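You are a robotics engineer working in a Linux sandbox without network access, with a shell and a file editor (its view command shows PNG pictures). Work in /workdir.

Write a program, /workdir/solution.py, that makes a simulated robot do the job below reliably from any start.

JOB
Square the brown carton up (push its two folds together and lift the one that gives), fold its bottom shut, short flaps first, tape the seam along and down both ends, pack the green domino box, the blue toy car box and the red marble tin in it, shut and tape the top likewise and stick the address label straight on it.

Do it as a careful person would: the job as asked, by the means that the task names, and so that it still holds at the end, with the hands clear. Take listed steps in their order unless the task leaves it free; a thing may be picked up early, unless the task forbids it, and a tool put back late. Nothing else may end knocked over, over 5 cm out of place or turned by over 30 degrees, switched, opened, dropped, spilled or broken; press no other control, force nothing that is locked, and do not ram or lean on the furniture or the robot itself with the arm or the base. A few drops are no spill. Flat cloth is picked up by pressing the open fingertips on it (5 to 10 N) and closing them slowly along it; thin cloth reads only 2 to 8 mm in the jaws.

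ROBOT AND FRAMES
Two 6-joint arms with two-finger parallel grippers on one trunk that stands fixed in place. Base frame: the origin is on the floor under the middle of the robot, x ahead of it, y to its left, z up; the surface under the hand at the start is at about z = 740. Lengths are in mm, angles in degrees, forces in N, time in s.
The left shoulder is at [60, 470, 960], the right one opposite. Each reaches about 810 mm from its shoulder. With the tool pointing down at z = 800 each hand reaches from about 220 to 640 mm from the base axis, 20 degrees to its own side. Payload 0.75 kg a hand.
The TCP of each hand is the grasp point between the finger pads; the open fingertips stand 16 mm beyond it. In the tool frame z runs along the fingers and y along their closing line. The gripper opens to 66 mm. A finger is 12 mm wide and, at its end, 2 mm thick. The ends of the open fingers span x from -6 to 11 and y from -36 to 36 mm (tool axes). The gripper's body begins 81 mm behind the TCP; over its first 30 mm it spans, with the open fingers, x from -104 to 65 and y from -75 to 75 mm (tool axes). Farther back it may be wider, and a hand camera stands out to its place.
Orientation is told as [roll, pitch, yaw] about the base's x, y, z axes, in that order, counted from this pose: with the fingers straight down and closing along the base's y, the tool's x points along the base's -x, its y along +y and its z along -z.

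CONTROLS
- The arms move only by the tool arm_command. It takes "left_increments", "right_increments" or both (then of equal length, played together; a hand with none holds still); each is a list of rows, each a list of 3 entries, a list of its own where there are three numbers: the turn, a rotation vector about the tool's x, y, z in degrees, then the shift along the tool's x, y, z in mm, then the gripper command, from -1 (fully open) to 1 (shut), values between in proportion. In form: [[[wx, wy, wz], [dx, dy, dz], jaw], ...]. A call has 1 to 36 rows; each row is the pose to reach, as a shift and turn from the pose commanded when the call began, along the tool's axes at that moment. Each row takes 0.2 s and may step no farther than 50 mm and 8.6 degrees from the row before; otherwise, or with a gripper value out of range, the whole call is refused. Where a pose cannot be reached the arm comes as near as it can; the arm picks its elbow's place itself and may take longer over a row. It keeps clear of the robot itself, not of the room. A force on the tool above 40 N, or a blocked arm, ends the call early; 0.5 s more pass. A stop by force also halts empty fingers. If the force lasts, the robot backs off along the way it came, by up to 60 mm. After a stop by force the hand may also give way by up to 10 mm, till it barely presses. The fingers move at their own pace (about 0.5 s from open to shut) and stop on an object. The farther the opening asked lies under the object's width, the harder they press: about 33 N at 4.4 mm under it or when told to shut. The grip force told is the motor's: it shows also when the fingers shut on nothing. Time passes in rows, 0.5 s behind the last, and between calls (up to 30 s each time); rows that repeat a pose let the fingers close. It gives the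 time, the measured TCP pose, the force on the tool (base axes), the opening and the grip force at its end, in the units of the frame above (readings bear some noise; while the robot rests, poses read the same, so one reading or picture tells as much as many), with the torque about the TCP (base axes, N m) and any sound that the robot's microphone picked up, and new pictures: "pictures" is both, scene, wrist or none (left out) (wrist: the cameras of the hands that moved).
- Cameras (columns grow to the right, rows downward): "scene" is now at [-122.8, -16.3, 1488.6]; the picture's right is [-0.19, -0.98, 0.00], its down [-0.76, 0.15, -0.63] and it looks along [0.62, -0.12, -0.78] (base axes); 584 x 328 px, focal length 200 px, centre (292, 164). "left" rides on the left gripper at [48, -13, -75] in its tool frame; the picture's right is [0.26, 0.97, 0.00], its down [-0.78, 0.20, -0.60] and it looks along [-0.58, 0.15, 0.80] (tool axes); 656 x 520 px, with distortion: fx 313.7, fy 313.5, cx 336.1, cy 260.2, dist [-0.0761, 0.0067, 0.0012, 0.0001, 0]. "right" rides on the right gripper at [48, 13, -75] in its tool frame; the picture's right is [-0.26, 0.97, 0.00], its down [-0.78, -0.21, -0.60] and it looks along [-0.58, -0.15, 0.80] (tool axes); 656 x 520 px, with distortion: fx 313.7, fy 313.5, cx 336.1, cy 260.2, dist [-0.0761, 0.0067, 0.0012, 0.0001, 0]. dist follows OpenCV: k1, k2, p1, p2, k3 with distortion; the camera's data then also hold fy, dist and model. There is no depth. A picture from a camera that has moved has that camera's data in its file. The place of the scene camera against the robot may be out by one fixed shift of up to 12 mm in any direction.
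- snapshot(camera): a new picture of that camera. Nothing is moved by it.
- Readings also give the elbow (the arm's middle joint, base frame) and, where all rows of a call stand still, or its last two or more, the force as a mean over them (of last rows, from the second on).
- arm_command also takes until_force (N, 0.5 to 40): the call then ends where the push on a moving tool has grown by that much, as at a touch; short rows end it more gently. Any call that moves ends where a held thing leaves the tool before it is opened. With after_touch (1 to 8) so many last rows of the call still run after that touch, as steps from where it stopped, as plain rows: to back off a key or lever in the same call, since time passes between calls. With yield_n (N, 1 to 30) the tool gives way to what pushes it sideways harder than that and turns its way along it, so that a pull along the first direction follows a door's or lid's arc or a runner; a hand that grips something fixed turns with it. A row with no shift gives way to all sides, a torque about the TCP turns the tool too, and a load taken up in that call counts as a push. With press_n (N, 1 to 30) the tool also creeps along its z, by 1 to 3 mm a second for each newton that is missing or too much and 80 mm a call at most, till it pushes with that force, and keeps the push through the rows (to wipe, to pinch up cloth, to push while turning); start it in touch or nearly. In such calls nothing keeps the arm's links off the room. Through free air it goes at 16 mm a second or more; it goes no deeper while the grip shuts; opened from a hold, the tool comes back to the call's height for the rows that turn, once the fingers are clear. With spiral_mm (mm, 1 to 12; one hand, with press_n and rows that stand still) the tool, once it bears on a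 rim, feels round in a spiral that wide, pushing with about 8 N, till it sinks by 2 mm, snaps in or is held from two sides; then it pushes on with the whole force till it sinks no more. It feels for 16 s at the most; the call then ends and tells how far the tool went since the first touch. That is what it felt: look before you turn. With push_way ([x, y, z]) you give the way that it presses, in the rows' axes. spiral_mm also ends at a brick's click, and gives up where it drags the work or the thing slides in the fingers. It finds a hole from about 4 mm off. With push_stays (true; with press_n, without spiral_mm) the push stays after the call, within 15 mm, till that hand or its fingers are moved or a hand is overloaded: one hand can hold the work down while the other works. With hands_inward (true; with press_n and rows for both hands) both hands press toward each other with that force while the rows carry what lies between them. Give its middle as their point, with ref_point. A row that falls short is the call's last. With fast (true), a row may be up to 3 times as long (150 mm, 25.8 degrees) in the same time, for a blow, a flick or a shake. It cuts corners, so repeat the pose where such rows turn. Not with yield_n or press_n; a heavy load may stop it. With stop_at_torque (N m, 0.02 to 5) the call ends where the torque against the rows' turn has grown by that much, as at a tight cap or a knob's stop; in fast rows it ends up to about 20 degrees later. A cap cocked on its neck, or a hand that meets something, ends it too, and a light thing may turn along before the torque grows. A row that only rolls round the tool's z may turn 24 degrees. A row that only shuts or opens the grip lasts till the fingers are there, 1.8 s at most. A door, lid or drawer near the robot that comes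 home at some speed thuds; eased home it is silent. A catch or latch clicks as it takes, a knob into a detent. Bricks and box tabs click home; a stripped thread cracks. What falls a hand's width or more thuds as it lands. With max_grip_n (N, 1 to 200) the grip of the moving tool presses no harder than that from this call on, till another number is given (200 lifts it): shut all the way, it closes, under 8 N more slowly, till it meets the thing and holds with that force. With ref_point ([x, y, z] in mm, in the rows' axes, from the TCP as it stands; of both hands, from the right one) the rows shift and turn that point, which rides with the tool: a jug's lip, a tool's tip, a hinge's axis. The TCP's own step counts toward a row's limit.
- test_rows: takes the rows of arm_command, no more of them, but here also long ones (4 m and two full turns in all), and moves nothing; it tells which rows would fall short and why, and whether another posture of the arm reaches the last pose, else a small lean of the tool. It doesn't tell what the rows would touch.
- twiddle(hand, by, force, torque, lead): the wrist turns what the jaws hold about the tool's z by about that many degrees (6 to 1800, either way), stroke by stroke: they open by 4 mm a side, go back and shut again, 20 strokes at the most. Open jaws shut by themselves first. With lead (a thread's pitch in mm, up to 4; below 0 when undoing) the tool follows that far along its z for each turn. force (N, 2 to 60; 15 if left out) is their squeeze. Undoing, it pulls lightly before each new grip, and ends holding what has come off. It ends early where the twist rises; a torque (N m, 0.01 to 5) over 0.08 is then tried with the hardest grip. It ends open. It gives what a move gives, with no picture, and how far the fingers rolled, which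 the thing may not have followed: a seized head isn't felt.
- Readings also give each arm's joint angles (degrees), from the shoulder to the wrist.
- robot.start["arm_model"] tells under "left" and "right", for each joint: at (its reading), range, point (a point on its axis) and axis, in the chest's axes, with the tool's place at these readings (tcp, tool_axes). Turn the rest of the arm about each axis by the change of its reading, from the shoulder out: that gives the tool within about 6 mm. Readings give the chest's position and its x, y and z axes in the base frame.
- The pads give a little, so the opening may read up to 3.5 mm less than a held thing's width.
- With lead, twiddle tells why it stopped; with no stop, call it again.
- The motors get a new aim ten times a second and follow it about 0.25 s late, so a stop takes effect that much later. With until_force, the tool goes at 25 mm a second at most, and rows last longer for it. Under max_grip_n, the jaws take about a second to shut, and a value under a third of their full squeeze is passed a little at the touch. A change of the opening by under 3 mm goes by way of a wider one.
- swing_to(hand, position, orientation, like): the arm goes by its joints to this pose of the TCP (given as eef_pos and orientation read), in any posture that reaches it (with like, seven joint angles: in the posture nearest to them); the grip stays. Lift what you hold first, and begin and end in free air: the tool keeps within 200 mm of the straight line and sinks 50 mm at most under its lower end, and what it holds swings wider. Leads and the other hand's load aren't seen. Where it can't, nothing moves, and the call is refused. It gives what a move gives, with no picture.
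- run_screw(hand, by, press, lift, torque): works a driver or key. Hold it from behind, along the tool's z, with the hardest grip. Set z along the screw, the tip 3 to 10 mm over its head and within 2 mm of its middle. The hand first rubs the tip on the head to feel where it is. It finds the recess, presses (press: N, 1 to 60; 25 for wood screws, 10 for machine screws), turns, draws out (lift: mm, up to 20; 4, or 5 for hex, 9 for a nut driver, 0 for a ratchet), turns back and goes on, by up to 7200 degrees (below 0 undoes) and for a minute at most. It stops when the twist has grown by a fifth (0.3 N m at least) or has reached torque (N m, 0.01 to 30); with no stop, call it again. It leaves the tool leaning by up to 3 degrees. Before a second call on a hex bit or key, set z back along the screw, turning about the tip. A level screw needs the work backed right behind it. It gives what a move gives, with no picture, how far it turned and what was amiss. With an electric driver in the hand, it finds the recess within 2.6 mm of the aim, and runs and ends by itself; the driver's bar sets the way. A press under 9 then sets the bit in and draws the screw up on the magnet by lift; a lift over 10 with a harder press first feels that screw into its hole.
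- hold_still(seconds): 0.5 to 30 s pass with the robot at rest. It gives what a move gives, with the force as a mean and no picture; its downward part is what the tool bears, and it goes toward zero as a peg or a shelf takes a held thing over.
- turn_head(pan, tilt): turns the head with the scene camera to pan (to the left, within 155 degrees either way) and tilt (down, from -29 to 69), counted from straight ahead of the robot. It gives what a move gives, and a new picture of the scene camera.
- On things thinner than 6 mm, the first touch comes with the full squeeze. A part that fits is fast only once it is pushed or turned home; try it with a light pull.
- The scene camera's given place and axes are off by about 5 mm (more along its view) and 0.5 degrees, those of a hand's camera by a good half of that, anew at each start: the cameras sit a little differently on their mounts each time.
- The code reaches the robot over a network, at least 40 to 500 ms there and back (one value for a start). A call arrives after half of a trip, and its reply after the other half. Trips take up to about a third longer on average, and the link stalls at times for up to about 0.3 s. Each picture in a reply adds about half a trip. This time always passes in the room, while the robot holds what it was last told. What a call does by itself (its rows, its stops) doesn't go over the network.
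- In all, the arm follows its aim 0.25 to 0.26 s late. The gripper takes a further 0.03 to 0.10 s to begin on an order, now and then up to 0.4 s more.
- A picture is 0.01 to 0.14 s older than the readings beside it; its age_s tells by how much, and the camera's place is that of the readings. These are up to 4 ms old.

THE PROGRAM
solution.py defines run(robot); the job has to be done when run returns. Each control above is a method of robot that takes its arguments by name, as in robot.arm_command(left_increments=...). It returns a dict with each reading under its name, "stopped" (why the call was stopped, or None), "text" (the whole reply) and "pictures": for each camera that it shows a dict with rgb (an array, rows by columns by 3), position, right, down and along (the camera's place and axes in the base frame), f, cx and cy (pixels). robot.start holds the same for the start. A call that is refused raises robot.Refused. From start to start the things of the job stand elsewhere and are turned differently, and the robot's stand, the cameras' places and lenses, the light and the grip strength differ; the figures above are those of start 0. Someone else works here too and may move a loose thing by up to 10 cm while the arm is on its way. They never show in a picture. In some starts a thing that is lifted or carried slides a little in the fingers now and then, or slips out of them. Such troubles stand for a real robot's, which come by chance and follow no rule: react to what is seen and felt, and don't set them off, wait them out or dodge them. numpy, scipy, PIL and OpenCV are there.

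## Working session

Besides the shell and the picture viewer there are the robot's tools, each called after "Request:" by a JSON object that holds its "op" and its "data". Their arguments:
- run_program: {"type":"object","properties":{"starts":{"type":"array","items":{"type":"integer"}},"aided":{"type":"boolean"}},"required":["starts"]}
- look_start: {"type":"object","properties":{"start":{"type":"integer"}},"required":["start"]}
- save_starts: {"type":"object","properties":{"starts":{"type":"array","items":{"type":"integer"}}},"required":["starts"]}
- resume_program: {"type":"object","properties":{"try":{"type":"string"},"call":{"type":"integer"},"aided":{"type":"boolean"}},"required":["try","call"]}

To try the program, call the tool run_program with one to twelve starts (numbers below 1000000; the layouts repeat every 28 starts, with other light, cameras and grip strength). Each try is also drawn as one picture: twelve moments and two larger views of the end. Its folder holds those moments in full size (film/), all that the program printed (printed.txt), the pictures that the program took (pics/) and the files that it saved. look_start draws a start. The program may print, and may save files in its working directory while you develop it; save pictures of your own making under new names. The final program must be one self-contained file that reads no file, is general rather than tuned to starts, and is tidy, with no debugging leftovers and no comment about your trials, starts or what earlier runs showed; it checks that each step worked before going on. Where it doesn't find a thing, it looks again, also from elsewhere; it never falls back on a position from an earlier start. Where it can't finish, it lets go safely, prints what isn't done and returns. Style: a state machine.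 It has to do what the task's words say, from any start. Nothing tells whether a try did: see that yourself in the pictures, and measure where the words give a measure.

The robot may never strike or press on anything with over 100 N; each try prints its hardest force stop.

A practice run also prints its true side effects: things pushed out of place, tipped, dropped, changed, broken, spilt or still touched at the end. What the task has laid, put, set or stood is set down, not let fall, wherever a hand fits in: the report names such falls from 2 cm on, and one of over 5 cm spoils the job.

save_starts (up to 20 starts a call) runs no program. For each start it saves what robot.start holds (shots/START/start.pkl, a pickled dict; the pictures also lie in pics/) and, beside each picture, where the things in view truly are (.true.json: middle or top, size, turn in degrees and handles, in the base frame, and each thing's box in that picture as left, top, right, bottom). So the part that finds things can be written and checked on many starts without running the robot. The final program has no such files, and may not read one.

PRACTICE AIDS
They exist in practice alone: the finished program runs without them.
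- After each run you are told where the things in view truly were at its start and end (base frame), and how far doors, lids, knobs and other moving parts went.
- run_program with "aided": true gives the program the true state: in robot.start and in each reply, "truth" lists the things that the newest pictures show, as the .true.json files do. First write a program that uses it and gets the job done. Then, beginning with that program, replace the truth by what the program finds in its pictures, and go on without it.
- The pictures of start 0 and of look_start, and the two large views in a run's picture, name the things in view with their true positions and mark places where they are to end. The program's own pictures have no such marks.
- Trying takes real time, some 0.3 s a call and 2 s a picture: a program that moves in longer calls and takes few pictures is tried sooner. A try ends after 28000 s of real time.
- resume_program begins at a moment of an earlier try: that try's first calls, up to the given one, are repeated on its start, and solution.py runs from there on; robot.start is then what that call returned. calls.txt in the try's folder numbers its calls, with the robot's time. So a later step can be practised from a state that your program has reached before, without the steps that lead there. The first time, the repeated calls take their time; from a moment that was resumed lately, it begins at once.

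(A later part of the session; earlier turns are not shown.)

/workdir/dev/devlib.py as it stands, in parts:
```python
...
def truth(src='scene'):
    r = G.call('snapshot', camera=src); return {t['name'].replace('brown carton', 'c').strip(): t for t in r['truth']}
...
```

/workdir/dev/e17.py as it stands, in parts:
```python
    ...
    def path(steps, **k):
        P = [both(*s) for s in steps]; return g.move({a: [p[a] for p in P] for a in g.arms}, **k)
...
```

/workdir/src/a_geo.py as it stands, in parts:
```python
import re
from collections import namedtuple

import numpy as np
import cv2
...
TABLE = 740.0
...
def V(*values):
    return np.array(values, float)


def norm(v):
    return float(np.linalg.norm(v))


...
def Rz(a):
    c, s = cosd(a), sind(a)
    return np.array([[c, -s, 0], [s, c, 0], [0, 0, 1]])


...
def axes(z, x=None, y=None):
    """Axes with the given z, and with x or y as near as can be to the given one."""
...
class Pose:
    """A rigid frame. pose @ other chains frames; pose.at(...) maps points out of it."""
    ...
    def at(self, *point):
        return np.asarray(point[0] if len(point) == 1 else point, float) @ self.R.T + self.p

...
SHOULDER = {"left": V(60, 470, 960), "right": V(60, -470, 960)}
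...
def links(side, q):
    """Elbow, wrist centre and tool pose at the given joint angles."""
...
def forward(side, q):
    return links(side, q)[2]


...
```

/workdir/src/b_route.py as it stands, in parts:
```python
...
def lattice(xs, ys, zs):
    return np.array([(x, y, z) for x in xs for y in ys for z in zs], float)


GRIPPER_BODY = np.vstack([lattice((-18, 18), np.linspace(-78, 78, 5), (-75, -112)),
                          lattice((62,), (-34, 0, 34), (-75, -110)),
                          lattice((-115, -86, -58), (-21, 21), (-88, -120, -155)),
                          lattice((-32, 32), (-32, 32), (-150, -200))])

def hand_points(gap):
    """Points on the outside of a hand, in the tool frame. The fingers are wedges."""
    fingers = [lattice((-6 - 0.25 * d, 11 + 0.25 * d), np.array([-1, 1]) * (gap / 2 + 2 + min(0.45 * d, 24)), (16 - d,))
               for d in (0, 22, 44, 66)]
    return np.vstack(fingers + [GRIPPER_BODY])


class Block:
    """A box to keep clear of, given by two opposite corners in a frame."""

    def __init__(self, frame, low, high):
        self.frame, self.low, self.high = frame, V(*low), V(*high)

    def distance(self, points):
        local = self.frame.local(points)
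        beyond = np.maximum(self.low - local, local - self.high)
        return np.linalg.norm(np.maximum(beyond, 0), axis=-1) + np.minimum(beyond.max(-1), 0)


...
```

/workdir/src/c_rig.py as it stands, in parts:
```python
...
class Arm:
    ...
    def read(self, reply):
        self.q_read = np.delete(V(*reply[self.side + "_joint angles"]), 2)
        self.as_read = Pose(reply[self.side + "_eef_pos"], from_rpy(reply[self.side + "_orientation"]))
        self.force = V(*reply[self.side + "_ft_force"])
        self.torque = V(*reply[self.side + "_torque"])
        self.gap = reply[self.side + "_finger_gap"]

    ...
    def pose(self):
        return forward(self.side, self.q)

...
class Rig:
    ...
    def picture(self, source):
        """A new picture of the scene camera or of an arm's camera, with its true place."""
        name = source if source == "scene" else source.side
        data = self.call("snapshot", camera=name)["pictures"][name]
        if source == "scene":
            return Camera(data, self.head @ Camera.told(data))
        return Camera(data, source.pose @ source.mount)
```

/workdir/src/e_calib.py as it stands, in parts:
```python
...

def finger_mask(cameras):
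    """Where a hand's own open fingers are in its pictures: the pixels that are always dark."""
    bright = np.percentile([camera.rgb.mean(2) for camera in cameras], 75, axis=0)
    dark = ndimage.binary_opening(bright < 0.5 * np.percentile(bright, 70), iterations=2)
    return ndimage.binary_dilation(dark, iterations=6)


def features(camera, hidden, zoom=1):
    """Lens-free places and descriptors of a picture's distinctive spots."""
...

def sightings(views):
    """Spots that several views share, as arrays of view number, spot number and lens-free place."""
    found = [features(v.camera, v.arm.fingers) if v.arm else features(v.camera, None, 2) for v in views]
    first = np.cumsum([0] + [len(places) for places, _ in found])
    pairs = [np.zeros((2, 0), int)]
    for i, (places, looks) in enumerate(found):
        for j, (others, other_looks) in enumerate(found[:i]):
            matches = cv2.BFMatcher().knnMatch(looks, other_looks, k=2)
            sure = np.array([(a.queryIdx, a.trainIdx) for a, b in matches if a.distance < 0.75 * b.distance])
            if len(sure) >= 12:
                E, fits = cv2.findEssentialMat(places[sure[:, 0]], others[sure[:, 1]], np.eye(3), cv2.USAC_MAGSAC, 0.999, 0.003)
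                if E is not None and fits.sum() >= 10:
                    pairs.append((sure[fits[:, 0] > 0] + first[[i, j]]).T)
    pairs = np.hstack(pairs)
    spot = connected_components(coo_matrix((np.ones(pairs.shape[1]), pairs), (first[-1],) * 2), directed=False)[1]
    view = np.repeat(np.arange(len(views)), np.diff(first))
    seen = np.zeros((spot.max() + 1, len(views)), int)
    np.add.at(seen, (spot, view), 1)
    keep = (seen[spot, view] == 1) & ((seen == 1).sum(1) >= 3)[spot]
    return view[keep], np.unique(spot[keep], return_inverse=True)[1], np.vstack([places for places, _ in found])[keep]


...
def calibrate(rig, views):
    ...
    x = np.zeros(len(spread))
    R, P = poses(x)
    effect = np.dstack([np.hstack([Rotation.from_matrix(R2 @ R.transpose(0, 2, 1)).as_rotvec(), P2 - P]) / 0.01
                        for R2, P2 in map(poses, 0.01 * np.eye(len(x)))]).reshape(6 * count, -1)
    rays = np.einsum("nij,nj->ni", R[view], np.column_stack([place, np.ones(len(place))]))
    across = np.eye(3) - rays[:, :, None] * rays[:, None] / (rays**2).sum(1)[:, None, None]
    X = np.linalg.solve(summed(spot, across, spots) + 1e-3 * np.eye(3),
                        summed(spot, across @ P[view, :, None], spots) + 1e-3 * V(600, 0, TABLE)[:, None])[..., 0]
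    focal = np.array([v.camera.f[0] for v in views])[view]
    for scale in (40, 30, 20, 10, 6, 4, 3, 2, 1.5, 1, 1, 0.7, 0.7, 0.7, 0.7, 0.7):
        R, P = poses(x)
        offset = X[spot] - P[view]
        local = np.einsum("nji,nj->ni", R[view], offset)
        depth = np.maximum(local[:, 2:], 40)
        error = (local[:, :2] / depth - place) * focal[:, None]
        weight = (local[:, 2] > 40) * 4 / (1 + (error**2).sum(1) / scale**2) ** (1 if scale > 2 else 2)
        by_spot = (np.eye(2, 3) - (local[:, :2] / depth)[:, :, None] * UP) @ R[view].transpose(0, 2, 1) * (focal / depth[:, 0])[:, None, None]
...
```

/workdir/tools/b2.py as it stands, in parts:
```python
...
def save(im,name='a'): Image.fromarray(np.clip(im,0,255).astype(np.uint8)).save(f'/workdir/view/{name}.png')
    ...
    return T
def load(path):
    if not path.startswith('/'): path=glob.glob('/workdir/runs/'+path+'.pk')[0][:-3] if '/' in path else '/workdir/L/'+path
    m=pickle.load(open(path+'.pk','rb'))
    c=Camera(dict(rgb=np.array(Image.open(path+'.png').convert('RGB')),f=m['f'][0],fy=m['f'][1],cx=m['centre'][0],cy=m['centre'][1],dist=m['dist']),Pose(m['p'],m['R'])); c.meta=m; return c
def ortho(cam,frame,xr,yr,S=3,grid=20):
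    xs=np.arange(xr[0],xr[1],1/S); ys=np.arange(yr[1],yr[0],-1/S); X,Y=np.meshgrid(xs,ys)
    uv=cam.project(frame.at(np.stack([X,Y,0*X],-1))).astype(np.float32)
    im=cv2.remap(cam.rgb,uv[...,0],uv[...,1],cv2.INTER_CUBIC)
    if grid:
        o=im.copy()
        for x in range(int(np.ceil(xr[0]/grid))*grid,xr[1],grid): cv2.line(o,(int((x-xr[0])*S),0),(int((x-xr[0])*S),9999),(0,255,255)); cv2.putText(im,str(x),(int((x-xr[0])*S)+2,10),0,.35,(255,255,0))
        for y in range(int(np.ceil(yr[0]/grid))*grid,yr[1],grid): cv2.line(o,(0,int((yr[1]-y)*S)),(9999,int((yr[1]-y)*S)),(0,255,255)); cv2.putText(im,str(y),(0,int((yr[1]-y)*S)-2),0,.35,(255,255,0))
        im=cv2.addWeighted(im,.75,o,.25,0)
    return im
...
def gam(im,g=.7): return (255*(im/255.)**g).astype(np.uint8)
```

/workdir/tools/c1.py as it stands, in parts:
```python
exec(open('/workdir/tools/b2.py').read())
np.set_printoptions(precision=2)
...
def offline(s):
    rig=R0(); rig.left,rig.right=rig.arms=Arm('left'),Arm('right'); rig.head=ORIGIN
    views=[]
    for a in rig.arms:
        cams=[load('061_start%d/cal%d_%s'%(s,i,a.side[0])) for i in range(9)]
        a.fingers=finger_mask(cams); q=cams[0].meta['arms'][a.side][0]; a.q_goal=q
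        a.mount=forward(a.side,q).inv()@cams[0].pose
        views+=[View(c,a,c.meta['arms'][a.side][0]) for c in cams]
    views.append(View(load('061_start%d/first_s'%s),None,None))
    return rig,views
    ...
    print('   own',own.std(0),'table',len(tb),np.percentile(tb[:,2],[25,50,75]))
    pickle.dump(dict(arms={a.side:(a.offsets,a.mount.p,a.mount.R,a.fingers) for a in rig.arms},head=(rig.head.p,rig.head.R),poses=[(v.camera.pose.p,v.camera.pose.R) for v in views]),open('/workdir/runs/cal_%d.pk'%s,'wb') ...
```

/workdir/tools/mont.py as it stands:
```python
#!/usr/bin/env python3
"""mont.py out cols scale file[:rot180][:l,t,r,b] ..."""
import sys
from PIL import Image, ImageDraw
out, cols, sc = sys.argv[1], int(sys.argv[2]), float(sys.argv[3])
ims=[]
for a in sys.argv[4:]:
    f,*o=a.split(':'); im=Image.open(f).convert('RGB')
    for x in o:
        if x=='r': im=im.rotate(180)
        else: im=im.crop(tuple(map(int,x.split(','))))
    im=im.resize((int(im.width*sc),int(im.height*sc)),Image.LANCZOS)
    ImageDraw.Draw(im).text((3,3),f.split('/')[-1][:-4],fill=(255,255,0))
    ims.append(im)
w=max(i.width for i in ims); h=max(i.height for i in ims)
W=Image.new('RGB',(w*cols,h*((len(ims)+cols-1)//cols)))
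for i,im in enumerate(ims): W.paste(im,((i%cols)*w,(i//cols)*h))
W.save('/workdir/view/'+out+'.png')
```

View /workdir/view/a.png

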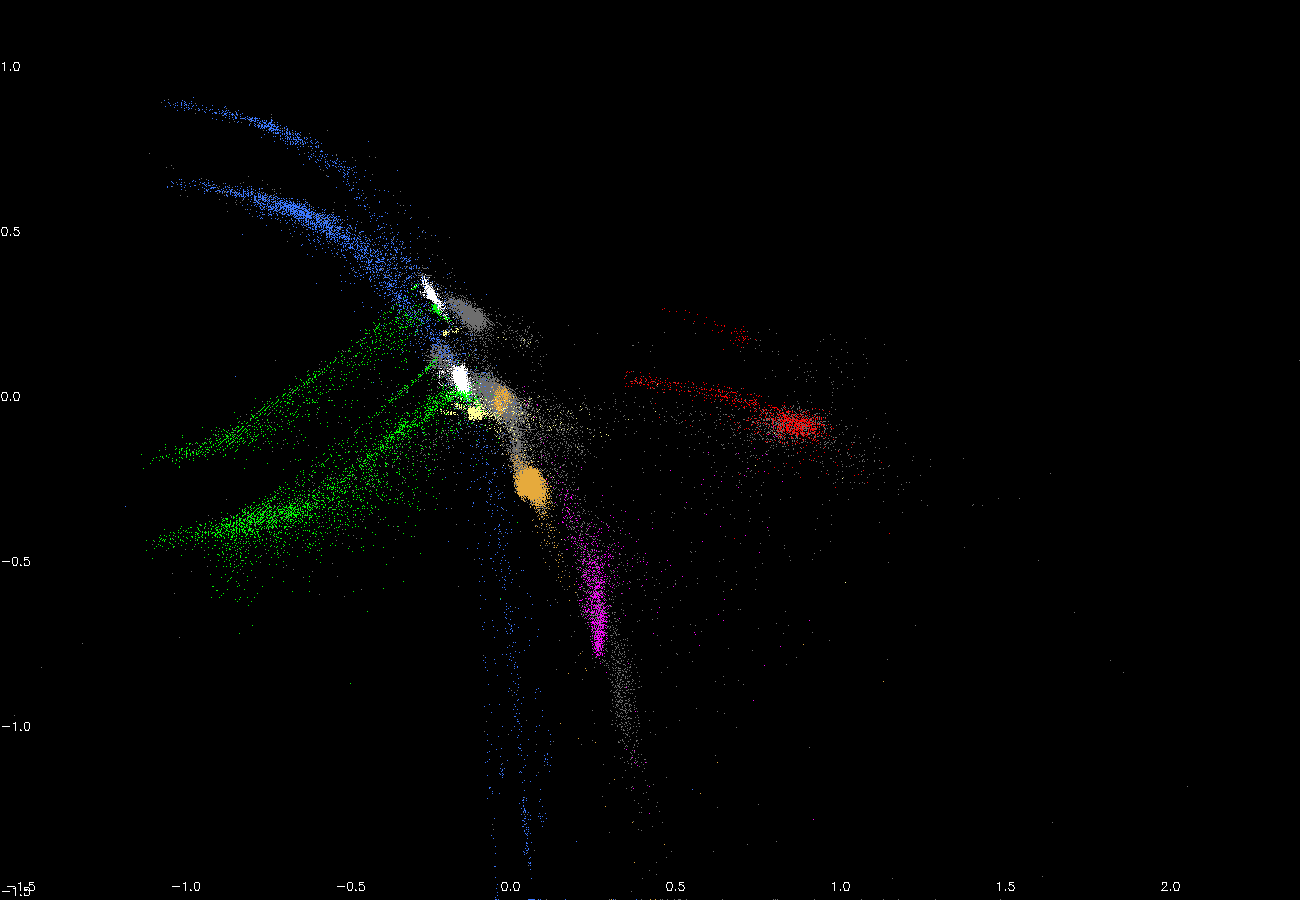

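```bash
cd /workdir; for r in 024 027 042 048 050 053 056 057 058 059 060; do d=$(ls -d runs/$r*); echo $d $(cd $d; ls *.pk 2>/dev/null| sed 's/.pk//' | tr '\n' ' '); done; cat dev/e7.py dev/e8.py dev/e9.py dev/e10.py dev/e11.py
```

```text
runs/024_start7 a_s b_l b_r b_s hist
runs/027_start7 a_s hist
runs/042_start7 before_l before_s hist over_l
runs/048_start7 away_s down_s end_s far_r hist near_r
runs/050_start7 free_s half_s hist
runs/053_start7 car1_l car1_s hist
runs/056_start7 both_s hist pinch_s rest_s right_s
runs/057_start7 away_s down_s end_s far_r hist lab0_l lab1_l near_r
runs/058_start7 at_l at_r hist lab1_l over_l over_r over_s ready_l shut_r up105_r up15_r up45_r
runs/059_start7 a12_r a25_r a40_r a52_r a5_r back12_l back37_l hist off_r open_l pressed_s side_r top_r
runs/060_start7 away_s far_r hist near_r
def main(robot):
    g = resumed(robot); L, R = g.arms
    T = truth()
    def trial(al, zl, ar, zr, face='x', F=30):
        T = tr(); C = Pose(V(*T['c']['centre'][:2], 740), Rz(T['c']['yaw'])); u = C.R[:, 0]
        def lean(a, s):
            z = C.R @ V(s * sind(a), 0, -cosd(a))
            return axes(z, x=-s * u) if face == 'x' else axes(z, y=-u)
        tl = lambda uu, z: tip(C.at(uu, 0, z), lean(al, 1)); trr = lambda uu, z: tip(C.at(uu, 0, z), lean(ar, -1))
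        h = 6 if face == 'x' else 2
        g.move({L: tl(-140, 25), R: trr(310, 25)}); g.move({L: tl(-135, zl), R: trr(305, zr)}, step=6); g.settle(L, R)
        g.move({L: tl(-120 - h, zl), R: trr(290 + h, zr)}, step=4)
        ok = g.run({L: [L.q_goal] * 8, R: [R.q_goal] * 8}, push={L: F * u, R: -F * u})
        out = '%s: ' % [al, zl, ar, zr, face, F] + ' tips %s %s F %.0f %.0f th %s' % (C.local(L.pose.at(0, 0, 16)), C.local(R.pose.at(0, 0, 16)), L.force @ u, R.force @ u, tr()['c left wall']['now'])
        if ok:
            g.move({R: R.goal + V(0, 0, 20) - 1 * u}, step=4)
            out += ' lifted th %s z %s' % (tr()['c left wall']['now'], tr()['c']['centre'][2])
        print(out)
        if ok: g.move({R: R.goal - V(0, 0, 20) + 1 * u}, step=6)
        g.run({L: [L.q_goal] * 3, R: [R.q_goal] * 3}, push={L: 0 * u, R: 0 * u})
        g.move({L: [L.goal + -12 * u, L.goal + V(0, 0, 40) - 14 * u], R: [R.goal + 12 * u, R.goal + V(0, 0, 40) + 14 * u]})
        if not ok: g.swing(L, L.q_goal); g.swing(R, R.q_goal)
    for t in [(23, -1, 23, 2, 'y', 30), (23, -1, 23, 2, 'y', 20), (23, -1, 23, 2, 'y', 12), (19, -1, 19, 2, 'y', 28), (27, -1, 27, 2, 'y', 28), (27, -1, 19, 2, 'y', 28), (19, -1, 27, 2, 'y', 28), (15, -1, 15, 2, 'y', 28), (31, -1, 31, 2, 'y', 28), (23, -1, 23, 6, 'y', 28),
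              (14, 0, 14, 2, 'x', 20), (14, 0, 14, 2, 'x', 12), (10, 0, 10, 2, 'x', 28), (18, 0, 18, 2, 'x', 28), (18, 0, 10, 2, 'x', 28), (10, 0, 18, 2, 'x', 28)]:
        trial(*t)
def main(robot):
    g = resumed(robot); L, R = g.arms
    T = truth(); C = Pose(V(*T['c']['centre'][:2], 740), Rz(T['c']['yaw'])); u = C.R[:, 0]
    def lean(a, s): return axes(C.R @ V(s * sind(a), 0, -cosd(a)), x=-s * u)
    def rep(tag):
        T = tr(); print(tag, '#%d' % g.calls, 'tips %s %s F %s %s' % (C.local(L.pose.at(0, 0, 16)), C.local(R.pose.at(0, 0, 16)), (L.force @ C.R).round(), (R.force @ C.R).round()), T['c']['centre'], T['c']['yaw'], angles(T))
    for th, F in ((18, 22), (25, 16), (32, 12), (40, 9), (50, 7), (60, 5), (70, 4), (80, 3)):
        al = np.clip(14 + (th - 25) * .8, 14, 44)
        g.move({L: tip(C.at(-120 - 6 * cosd(al), 0, 9 * sind(al) - 1.5), lean(al, 1)), R: tip(C.at(120 + 170 * cosd(th) + 3.5 * sind(th) + 6, 0, 170 * sind(th) - 5), lean(14, -1))}, step=6, spin=2, push={L: F * u, R: -F * u})
        rep('th %d' % th)
    snap('scene', 'a')
    for k in range(6):
        g.move({R: R.goal + 12 * u}, step=4, push={R: 0 * u}); rep('back')
    g.move({R: R.goal + 30 * u + V(0, 0, 30)}); rep('off'); g.call('hold_still', seconds=10); rep('wait')
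    snap('scene', 'b')
def main(robot):
    g = resumed(robot); L, R = g.arms
    T = truth(); C = Pose(V(*T['c']['centre'][:2], 740), Rz(-91)); u = C.R[:, 0]
    def rep(tag):
        T = tr(); print(tag, '#%d' % g.calls, 'tip %s %.0f' % (C.local(R.pose.at(0, 0, 16)), C.local(L.pose.at(0, 0, 16))[0]), C.local(T['c']['centre']), T['c']['yaw'], T['c right wall']['now'])
    def vb(th, depth, back=0):
        el = np.interp(th, (20, 78, 90, 135), (28, 45, 45, 56))
        Rt = axes(C.R @ V(-cosd(el), 0, -sind(el)), x=-C.R[:, 1])
        r = (170 * sind(th) + 3.5 - depth - 66 * cosd(el) + 3.5 * cosd(th)) / sind(th) if th >= 78 else np.interp(th, (20, 78), (152, 122))
        low = V(120 + r * cosd(th) + 3.5 * sind(th) + back, 0, 3.5 + r * sind(th) - 3.5 * cosd(th) - np.interp(th, (20, 36), (6, 0)))
        return tip(C.at(low + 33 * V(-sind(el), 0, cosd(el))), Rt)
    g.grip({R: OPEN})
    g.move({R: vb(20, -5, 50) + V(0, 0, 60), L: L.goal + 3 * u}); g.move({R: vb(20, -5, 50)}); g.move({R: [vb(20, -5, 5), vb(21, 0)]}, step=5); rep('in'); snap(R, 'a')
    LR = axes(C.R @ V(sind(46), 0, -cosd(46)), x=-C.R[:, 1]); C0 = C
    print([postures('left', tip(C.at(-50, 0, 4), LR @ Rz(k)))[0] for k in (0, 180)], L.q)
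    L0 = L.goal; Lt = L0.at(0, 0, 16)
    for th, s, k in ((30, 50, 0), (45, 100, 0), (60, 100, 1), (75, 100, 1), (88, 100, 1)):
        C = C0 + s * u
        g.move({R: vb(th, 4), L: tip(C.at(-120, 0, 4), LR) if k else L0 + s * u}, step=6, spin=5); rep('th %d' % th)
    g.settle(R); rep('settled'); g.move({R: vb(90, 11)}, step=3); rep('press'); snap('scene', 'a')
    g.move({L: L.goal - 35 * u + V(0, 0, 5)}, step=8); rep('left back'); g.move({L: L.goal - 20 * u + V(0, 0, 100)}); g.glide({L: V(30, 0, 90, 0, 90, 30)}); rep('left away')
    if tr()['c right wall']['now'] < 80: return
    th0 = 90
    for top in (105, 115, 125, 135):
        g.move({R: [vb(th, np.interp(th, (90, 115), (11, 6))) for th in np.linspace(th0, top, 12)]}, step=8); rep('top %d' % top)
        if abs(tr()['c right wall']['now'] - top) > 12: break
        g.move({R: vb(top, -3)}, step=3, push={R: V(0, 0, 0)}); rep('  eased')
        for th in range(top - 10, 84, -10):
            g.move({R: vb(th, -3)}, step=8); rep('  back %d' % th); th0 = th
            if tr()['c right wall']['now'] > th + 6: break
        if tr()["c right wall"]["now"] < th0 + 6: g.move({R: vb(th0, 10)}, step=3); continue
        g.move({R: R.goal + V(0, 0, 15)}); th0 = tr()['c right wall']['now']; C = Pose(V(*tr()['c']['centre'][:2], 740), C.R); g.move({R: vb(th0, -10)}); g.move({R: vb(th0, 10)}, step=3)
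    snap('scene', 'b')
def main(robot):
    g = resumed(robot); L, R = g.arms
    truth(); C = cpose(); u = C.R[:, 0]
    g.move({R: R.goal + 12 * u + V(0, 0, 14)}, step=3); rep('off'); g.move({R: R.goal + 50 * u + V(0, 0, 30)}); g.call('hold_still', seconds=8); rep('rest')
    truth(); C = cpose(); u = C.R[:, 0]
    B = Pose(C.at(0, -18, 88), C.R)
    def hand(s, B, out, tilt):   # s=-1 left
        return tip(B.at(s * (123.75 + out + 6 * sind(tilt)), 0, 0), axes(B.R @ V(-s * cosd(tilt), 0, -sind(tilt)), x=B.R @ V(0, 0, -1)))
    both = lambda B, out, tilt: {L: hand(-1, B, out, tilt), R: hand(1, B, out, tilt)}
    g.grip({L: jaw_for(40), R: jaw_for(40)})
    P = both(B, 30, 30)
    print([postures(a.side, P[a]) for a in g.arms], [postures(a.side, p) for a, p in both(Pose(B.p + V(0, 0, 66), B.R @ Rx(-90)), 0, 0).items()])
    g.move({R: R.goal + V(0, -30, 50)})
    g.glide({a: [q for q in postures(a.side, P[a] + V(0, 0, 120))][0] for a in g.arms}); g.move(P); g.settle(L, R); show('beside', L, R)
    g.move(both(B, 0, 30), step=5); g.run({L: [L.q_goal] * 3, R: [R.q_goal] * 3}, push={L: 8 * u, R: -8 * u}); rep('squeezed'); show('', L, R)
    g.move(both(B + V(0, 0, 70), 0, 0), step=10, spin=4); rep('up')
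    path = [both(Pose(B.p + V(0, 0, 70 + 40 * min(1, a / 30)), B.R @ Rx(-a)), 0, 0) for a in range(10, 91, 10)]
    g.move({a: [p[a] for p in path] for a in g.arms}, spin=5); rep('turned'); show('', L, R); snap('scene', 'a')
    B2 = Pose(B.p + V(0, 0, 64), B.R @ Rx(-90))
    g.move(both(B2, 0, 0), step=6); rep('down'); show('', L, R)
    g.run({L: [L.q_goal] * 2, R: [R.q_goal] * 2}, push={L: 0 * u, R: 0 * u}); g.move(both(B2, 40, 0), step=8); rep('free'); snap('scene', 'b'); snap(L, 'b'); snap(R, 'b')
    print(tr())
def main(robot):
    g = resumed(robot); L, R = g.arms
    truth(); K = kpose(); u = K.R[:, 0]; repk('start')
    def sq(s, B, out): return tip(B.at(s * (123.75 + out), 0, 153), axes(B.R @ V(-s, 0, 0), x=B.R @ V(0, -1, 0)))
    two = lambda B, out: {L: sq(-1, B, out), R: sq(1, B, out)}
    g.move(two(K, 0), step=8); g.run({L: [L.q_goal] * 3, R: [R.q_goal] * 3}, push={L: 8 * u, R: -8 * u})
    K2 = Pose((370, -60, 740), Rz(-90))
    g.move(two(K + 15 * UP, 0), step=8); g.move(two(K2 + 15 * UP, 0)); g.move(two(K2 - 2 * UP, 0), step=5)
    g.run({L: [L.q_goal] * 2, R: [R.q_goal] * 2}, push={L: 0 * u, R: 0 * u}); g.move(two(K2, 40), step=10)
    truth(); K = kpose(); u = K.R[:, 0]; repk('moved')
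    def hand(s, phi, r=62, off=0):
        lean = np.interp(phi, (0, 90, 135), (32, 22, 8))
        n = V(s * cosd(phi), 0, sind(phi))
        p = V(s * 122, 0, 183) + r * V(-s * sind(phi), 0, cosd(phi)) + n * (1.75 + off + 6 * abs(cosd(phi + lean)))
        return tip(K.at(p), axes(K.R @ V(-s * sind(lean), 0, -cosd(lean)), x=-s * u))
    both = lambda *a, **k: {L: hand(-1, *a, **k), R: hand(1, *a, **k)}
    g.move({L: L.goal + V(0, 10, 80), R: R.goal + V(0, -10, 80)}, jaws={L: [SHUT], R: [SHUT]})
    P = both(0, off=25); g.glide({a: goto(a, P[a]) for a in g.arms}); g.settle(L, R); show('beside', L, R)
    def sweep(a, b, off=0):
        path = [both(p, off=off) for p in np.linspace(a, b, int(abs(b - a) / 7.5) + 2)]
        g.move({arm: [p[arm] for p in path] for arm in g.arms})
    g.move(both(0, off=3), step=8); at = 0
    for top in (45, 90, 110, 122, 135):
        sweep(at, top); repk('top %d' % top)
        at = max(0, top - 70); sweep(top, at, 3); repk('  rest'); g.call('hold_still', seconds=5); repk('  5s')
    snap('scene', 'a')
```

```bash
cd /workdir; python tools/mont.py a 4 0.5 runs/024_start7/b_{l,r,s}.png runs/042_start7/{before_l,over_l,before_s}.png runs/048_start7/{far_r,near_r,away_s}.png runs/053_start7/car1_{l,s}.png runs/056_start7/rest_s.png runs/057_start7/{far_r,near_r,lab0_l,away_s}.png runs/058_start7/{ready_l,over_l,at_l}.png runs/059_start7/top_r.png
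```

```text
(no output)
```

View /workdir/view/a.png

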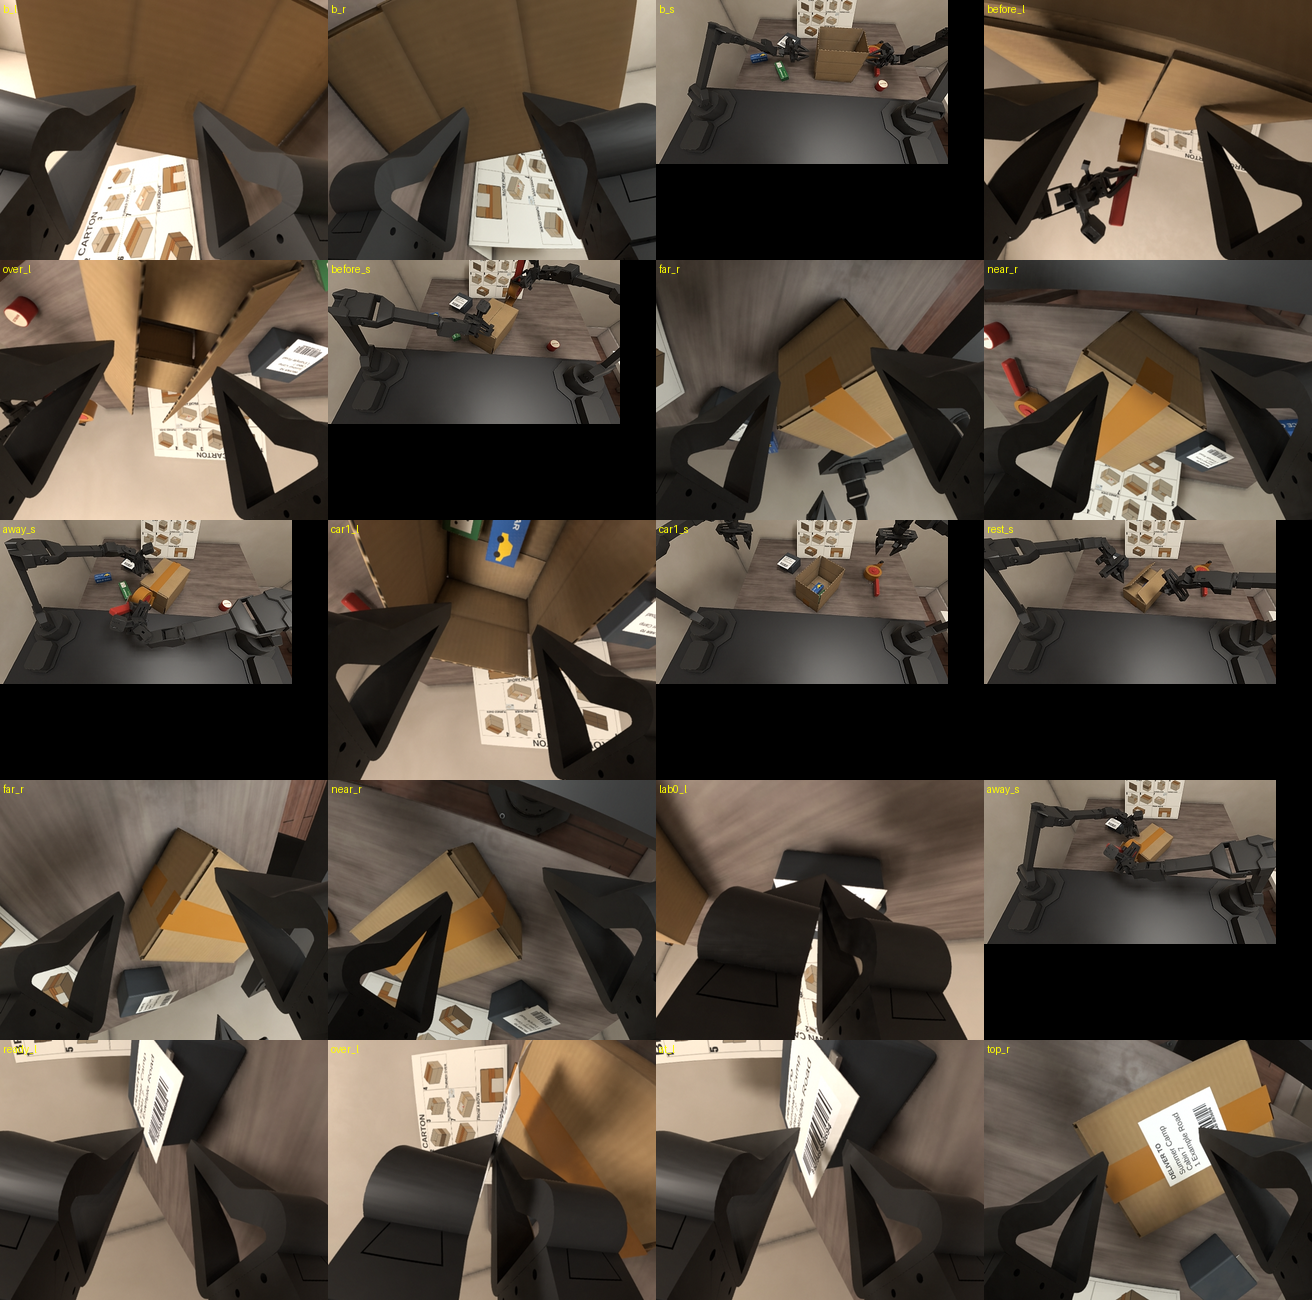

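```bash
cd /workdir; cp src/d_cam.py dev/old_cam.py; cat > src/d_cam.py <<'EOF'

# ---------------------------------------------------------------- cameras and colours


def mount_of(data):
    """The pose (x right, y down, z along) that the robot tells for a picture."""
    return Pose(data["position"], axes(data["along"], x=data["right"]))


def ramp(values, low, high):
    return np.clip((values - low) / (high - low), 0, 1)


class Camera:
    """A picture, freed of lens distortion, with the pose that it was taken from."""

    def __init__(self, data, pose, hands=(), table_colour=None):
        rgb = np.asarray(data["rgb"], np.uint8)
        zoom = 2 if data["f"] < 250 else 1
        self.pose, self.hands, self.table_colour = pose, hands, table_colour
        self.size = (rgb.shape[1] * zoom, rgb.shape[0] * zoom)
        self.f, self.centre = data["f"] * zoom * 0.96, V(data["cx"], data["cy"]) * zoom
        lens = np.array([[data["f"], 0, data["cx"]], [0, data.get("fy", data["f"]), data["cy"]], [0, 0, 1]])
        ideal = np.array([[self.f, 0, self.centre[0]], [0, self.f, self.centre[1]], [0, 0, 1]])
        maps = cv2.initUndistortRectifyMap(lens, V(*data.get("dist", np.zeros(5))), None, ideal, self.size, cv2.CV_32FC1)
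        self.rgb = cv2.remap(rgb, *maps, cv2.INTER_CUBIC, borderMode=cv2.BORDER_REPLICATE)

    def project(self, points):
        local = self.pose.local(points)
        return self.centre + self.f * local[..., :2] / np.maximum(local[..., 2:], 1.0)

    def on_level(self, pixel, z):
        ray = self.pose.R @ np.append((pixel - self.centre) / self.f, 1)
        return self.pose.p + ray * (z - self.pose.p[2]) / min(ray[2], -1e-3)

    def silhouette(self, parts, near=12.0):
        """The mask that convex parts, each given by its corner points, cover in the picture."""
        mask = np.zeros(self.size[::-1], np.uint8)
        for points in parts:
            local = self.pose.local(points)
            ahead, behind = local[local[:, 2] >= near], local[local[:, 2] < near][:, None]
            cuts = ahead + (behind - ahead) * (ahead[:, 2:] - near) / (ahead[:, 2:] - behind[:, :, 2:])
            local = np.vstack([ahead, cuts.reshape(-1, 3)])
            if len(local):
                pixels = np.clip(self.centre + self.f * local[:, :2] / local[:, 2:], -2e4, 2e4)
                cv2.fillConvexPoly(mask, cv2.convexHull(np.round(16 * pixels).astype(np.int32)), 1, cv2.LINE_8, 4)
        return mask

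    @cached_property
    def clear(self):
        """Where the robot is not in the way."""
        return 1 - cv2.dilate(self.silhouette(self.hands), np.ones((7, 7), np.uint8))

    def pixels_at(self, points):
        """Rows and columns of those points that the picture shows."""
        pixels = np.round(self.project(points)).astype(int)
        columns, rows = pixels[((pixels >= 0) & (pixels < self.size)).all(1)].T
        return rows[self.clear[rows, columns] > 0], columns[self.clear[rows, columns] > 0]

    @cached_property
    def colours(self):
        """How surely each pixel has each of the job's colours, from 0 to 1, judged against the table's."""
        r, g, b = np.moveaxis(np.log(cv2.GaussianBlur(self.rgb.astype(np.float32), None, 0.8) + 3) - self.table_colour, 2, 0)
        warm, cool, light = r - g, b - g, np.maximum(np.maximum(r, g), b)
        lit = ramp(light, -1.35, -0.95)
        brownish = ramp(cool, -0.09, -0.19) * ramp(warm, -0.12, -0.02) * ramp(warm + 0.6 * cool, 0.22, 0.08) * lit
        return {"lit": lit, "brown": brownish,
                "orange": brownish * ramp(warm - cool, 0.5, 0.7) * ramp(warm, 0.12, 0.2),
                "red": ramp(warm + 0.4 * cool, 0.3, 0.55) * lit,
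                "green": ramp(warm + cool, -0.2, -0.45) * ramp(cool, 0.15, 0.05) * ramp(warm, -0.15, -0.25) * lit,
                "blue": ramp(cool - warm, 0.45, 0.7) * ramp(cool, 0.15, 0.28) * lit,
                "yellow": ramp(cool, -0.3, -0.6) * ramp(warm + 0.15 * cool, 0.08, 0) * ramp(light, 0, 0.3),
                "white": ramp(light - 2.5 * np.maximum(warm, -0.14), 0.55, 0.85) * ramp(np.hypot(warm + 0.1, cool), 0.24, 0.17)}

    def share(self, colour, points):
        """How much of a colour the picture shows at these points, and how many of them it shows."""
        seen = self.pixels_at(points)
        return float(self.colours[colour][seen].sum() / max(len(seen[0]), 1)), len(seen[0]) / len(points)


def table_colour(cameras):
    """The colour that these pictures show the bare table in, as logarithms."""
    points = lattice(np.linspace(300, 700, 40), np.linspace(-560, 420, 60), (TABLE,))
    logs = np.log(np.vstack([camera.rgb[camera.pixels_at(points)] for camera in cameras]) + 3.0)
    tints = logs[:, [0, 2]] - logs[:, 1:2]
    middle = V(0.15, -0.12)
    for radius in (0.15, 0.1, 0.07, 0.05, 0.05):
        near = np.linalg.norm(tints - middle, axis=1) < radius
        middle = np.median(tints[near], axis=0) if near.any() else middle
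    return (np.median(logs[near if near.any() else ~near, 1]) + V(middle[0], 0, middle[1])).astype(np.float32)
EOF
python - <<'EOF'
s=open('/workdir/src/a_geo.py').read()
s=s.replace("from collections import namedtuple\n","from collections import namedtuple\nfrom functools import cached_property\n")
open('/workdir/src/a_geo.py','w').write(s)
s=open('/workdir/src/b_route.py').read()
s=s.replace('''class Block:''','''def arm_parts(side, q, gap):
    """An arm as convex parts, to blank it out of pictures."""
    elbow, wrist, tool = links(side, q)
    fingers = [tool.at(part * V(1, s, 1) + V(0, s * gap / 2, 0)) for s in (-1, 1) for part in FINGER]
    limbs = [np.vstack([lattice((-42, 42), (-42, 42), (-42, 42)) + end for end in ends])
             for ends in ((SHOULDER[side], elbow), (elbow, wrist))]
    return fingers, limbs + [tool.at(GRIPPER_BODY)]


class Block:''')
s=s.replace('''def hand_points(gap):''','''FINGER = [np.vstack([lattice((-6, 11), (0, 3), (17,)), lattice((-20, 24), (0, 27), (-38,))]),
          lattice((-24, 24), (0, 42), (-38, -75))]


def hand_points(gap):''')
open('/workdir/src/b_route.py','w').write(s)
s=open('/workdir/src/e_calib.py').read()
a=s.index('def finger_mask'); b=s.index('def sightings')
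s=s[:a]+'''def features(camera):
    """Directions and descriptors of a picture's distinctive spots."""
    grey = cv2.cvtColor(camera.rgb, cv2.COLOR_RGB2GRAY)
    spots, looks = cv2.SIFT_create(contrastThreshold=0.012, enable_precise_upscale=True).detectAndCompute(grey, camera.clear)
    if len(spots) < 2:
        return np.zeros((2, 2)), np.zeros((2, 128), np.float32)
    places = (np.array([spot.pt for spot in spots]) - camera.centre) / camera.f
    return places, np.sqrt(looks / looks.sum(1, keepdims=True)).astype(np.float32)


'''+s[b:]
s=s.replace("[features(v.camera, v.arm.fingers) if v.arm else features(v.camera, None, 2) for v in views]","[features(v.camera) for v in views]")
s=s.replace("np.array([v.camera.f[0] for v in views])[view]","np.array([v.camera.f if v.arm else v.camera.f / 2 for v in views])[view]")
open('/workdir/src/e_calib.py','w').write(s)
s=open('/workdir/tools/b2.py').read()
a=s.index('def load('); b=s.index('def ortho')
s=s[:a]+'''def load(path,off=None,mount=None,head=None,table=None):
    if not path.startswith('/'): path=glob.glob('/workdir/runs/'+path+'.pk')[0][:-3] if '/' in path else '/workdir/L/'+path
    m=pickle.load(open(path+'.pk','rb')); own={'l':'left','r':'right','s':None}[path[-1]]
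    arms={k:(q+(off[k] if off else 0),g) for k,(q,g) in m['arms'].items()}; pose=Pose(m['p'],m['R'])
    if own and mount: pose=forward(own,arms[own][0])@mount[own]
    if not own and head: pose=head@pose
    hands=[]
    for k,(q,g) in arms.items():
        f,b=arm_parts(k,q,g); hands+=f+(b[:2] if k==own else b)
    f=np.broadcast_to(m['f'],2)
    c=Camera(dict(rgb=np.array(Image.open(path+'.png').convert('RGB')),f=f[0],fy=f[1],cx=m['centre'][0],cy=m['centre'][1],dist=m['dist']),pose,hands,table if table is not None else m.get('table')); c.meta=m; c.name=path.split('/')[-1]; return c
def outline(im,mask,col=(0,255,255)):
    cv2.drawContours(im,cv2.findContours(mask.astype(np.uint8),cv2.RETR_LIST,cv2.CHAIN_APPROX_NONE)[0],-1,col,1); return im
def sheet(ims,cols,sc=1,name='a'):
    ims=[cv2.resize(np.asarray(i,np.uint8),None,fx=sc,fy=sc,interpolation=cv2.INTER_AREA) for i in ims]; h=max(i.shape[0] for i in ims); w=max(i.shape[1] for i in ims)
    W=np.zeros((h*((len(ims)+cols-1)//cols),w*cols,3),np.uint8)
    for k,i in enumerate(ims): W[k//cols*h:k//cols*h+i.shape[0],k%cols*w:k%cols*w+i.shape[1]]=i
    save(W,name)
def classes(c):
    C=c.colours; im=np.zeros(c.rgb.shape)+70*C['lit'][...,None]
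    for k,col in (('brown',(200,160,90)),('orange',(255,110,0)),('red',(255,0,60)),('green',(0,220,0)),('blue',(0,80,255)),('yellow',(255,255,0)),('white',(255,255,255))): im+=(V(*col)-im)*C[k][...,None]
    return (im*(.3+.7*c.clear[...,None])).astype(np.uint8)
'''+s[b:]
open('/workdir/tools/b2.py','w').write(s)
s=open('/workdir/tools/c1.py').read()
s=s.replace("a.fingers=finger_mask(cams); ","").replace(",a.fingers)",")")
s=s.replace("head=(rig.head.p","table={k:table_colour([v.camera for v in views if v.camera.name[-1]==k]) for k in 'lrs'},head=(rig.head.p")
open('/workdir/tools/c1.py','w').write(s)
EOF
cat > tools/p0.py <<'EOF'
exec(open('/workdir/tools/b2.py').read())
def cal(s): return pickle.load(open('/workdir/runs/cal_%d.pk'%s,'rb'))
def loadc(s,name):
    C=cal(s); return load('061_start%d/%s'%(s,name),{k:v[0] for k,v in C['arms'].items()},{k:Pose(*v[1:]) for k,v in C['arms'].items()},Pose(*C['head']),C['table'][name[-1]])
def load7(p): return load(p,head=Pose(*cal(7)['head']),table=cal(7)['table'][p[-1]])
def tpose(t): return Pose(V(*t['centre'][:2],740),Rz(t['yaw']))
NAMES=['flat_l','flat_r','dom_l','car_l','lab_l','gun_r','tin_r','first_s']
STARTS=(0,7,8,12,22,25)
def truthr(s): return pickle.load(open('/workdir/runs/061_start%d/truth.pk'%s,'rb'))
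EOF
python tools/c1.py | cut -c1-200; cat > tools/p2.py <<'EOF'
exec(open('/workdir/tools/p0.py').read())
for s in STARTS: print({k:np.exp(v).round() for k,v in cal(s)['table'].items()})
ims=[]
for p in ['024*/b_l','042*/before_l','042*/over_l','048*/near_r','053*/car1_l','057*/lab0_l','058*/ready_l','059*/top_r']:
    c=load7(p); ims+=[outline(gam(c.rgb),c.clear),classes(c)]
sheet(ims,4,.5)
EOF
python tools/p2.py
```

```text
0 13.1s [161 162  78  83 122 168  73 140 194 170 263  70 106 221 242  93 162 226 136] 0.28
   [ 0.64 -0.17  0.31  0.18 -3.17 -2.38 -0.16  0.06  0.05  1.05 -2.5  -6.45] [-0.77 -0.2  -0.1  -0.15  1.22  2.43 -0.04 -0.22  0.03 -1.61 -0.87  0.87] [ 0.2  -0.1  -0.51 -3.    6.21  6.65]
  was {'left': ([0.59, -0.47, 0.48, 0.31, -3.11, -2.29], [-0.23, -0.14, 0.08, 1.51, -2.88, -5.06]), 'right': ([-0.62, -0.43, -0.04, -0.18, 1.15, 2.43], [-0.04, -0.16, 0.02, -2.14, -1.15, 1.74])}
   own [0.11 0.09 0.07 0.16 0.17 0.28] table 14 [739.83 741.08 743.39]
7 9.4s [152 211  74 126 243 231 128 180 188 155 219  51 115 168 219  55 104 183  54] 0.27
   [ 0.46  0.4  -0.35 -1.66  0.49 -0.31  0.22  0.   -0.02 -2.17  2.64 -0.79] [ 1.76  0.26  0.04 -4.82 -0.85 -2.97 -0.08 -0.08 -0.03  3.33  1.22 -4.23] [ 0.12 -0.13 -0.05 -9.43 -2.1   4.59]
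  was {'left': ([0.55, 0.13, -0.08, -1.68, 0.49, -0.14], [0.17, 0.01, -0.05, -2.0, 2.72, -0.35]), 'right': ([1.86, 0.07, 0.18, -4.76, -0.85, -2.96], [-0.09, -0.1, -0.02, 3.57, 1.36, -3.7])}
   own [0.05 0.05 0.04 0.17 0.32 0.25] table 36 [738.03 738.99 740.09]
8 9.5s [141 134  69 108  97 159  78 129 135 183 142  94 107 144 175  59 110 193 129] 0.25
   [-0.8  -0.06  0.12  2.21 -0.34 -3.49 -0.27 -0.2   0.04 -6.82  1.46  0.88] [ 0.84  0.4  -0.26 -2.52 -0.12  0.92  0.28 -0.13  0.01 -0.51  0.06  4.06] [-0.05 -0.43 -0.1   1.14  1.2   4.65]
   own [0.04 0.03 0.03 0.09 0.17 0.19] table 26 [738.33 739.07 739.74]
12 8.5s [157 224  75 127 233 205 153 203 203 132 176  35  63  91 152  54 144 145 189] 0.27
   [ 2.06  0.53 -0.41 -5.26 -0.27 -1.81  0.07  0.11  0.01  2.2   0.33 -2.52] [-0.94 -0.04  0.03  1.81  1.01 -0.63  0.11 -0.19 -0.    1.68  0.14 -0.55] [-0.15  0.46 -0.13 -6.05  6.75  4.78]
   own [0.05 0.06 0.05 0.19 0.26 0.2 ] table 11 [737.73 741.44 744.23]
22 10.0s [170 270  52  96 258 272  76 183 242 198 250  61 126 261 270 100 204 244 216] 0.3
   [-0.09 -0.11  0.25  1.65 -3.48  4.99  0.18 -0.13 -0.08 -1.04  2.63 -1.42] [ 0.19  0.21 -0.14 -1.91 -1.17 -0.61 -0.15  0.01 -0.02 -1.78  0.28  3.19] [-0.33  0.27 -0.19  4.42 -5.07 -3.17]
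   own [0.08 0.05 0.07 0.18 0.23 0.2 ] table 15 [737.72 739.22 740.18]
25 9.4s [ 89 198  83 124 223 171 131 160 173 130 186  73  56 131 206  95 115 146  59] 0.26
   [ 1.59  0.29 -0.33 -5.8   1.98 -0.26 -0.19 -0.01  0.01 -4.45  0.22  1.97] [ 0.6  -0.08 -0.1  -0.65  0.08  1.04  0.03 -0.04 -0.   -2.94  0.42 -4.64] [-0.3  -0.1   0.05 -1.07 -1.99  1.53]
   own [0.05 0.04 0.07 0.17 0.23 0.17] table 29 [740.2  741.27 742.24]
{'l': array([93., 77., 66.], dtype=float32), 'r': array([99., 79., 68.], dtype=float32), 's': array([91., 77., 67.], dtype=float32)}
{'l': array([114.,  95.,  82.], dtype=float32), 'r': array([94., 84., 76.], dtype=float32), 's': array([104.,  89.,  78.], dtype=float32)}
{'l': array([86., 80., 71.], dtype=float32), 'r': array([96., 87., 78.], dtype=float32), 's': array([94., 83., 73.], dtype=float32)}
{'l': array([104.,  87.,  77.], dtype=float32), 'r': array([90., 79., 71.], dtype=float32), 's': array([93., 78., 70.], dtype=float32)}
{'l': array([91., 82., 75.], dtype=float32), 'r': array([87., 79., 73.], dtype=float32), 's': array([96., 83., 75.], dtype=float32)}
{'l': array([116.,  95.,  82.], dtype=float32), 'r': array([118., 101.,  88.], dtype=float32), 's': array([102.,  89.,  79.], dtype=float32)}
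```

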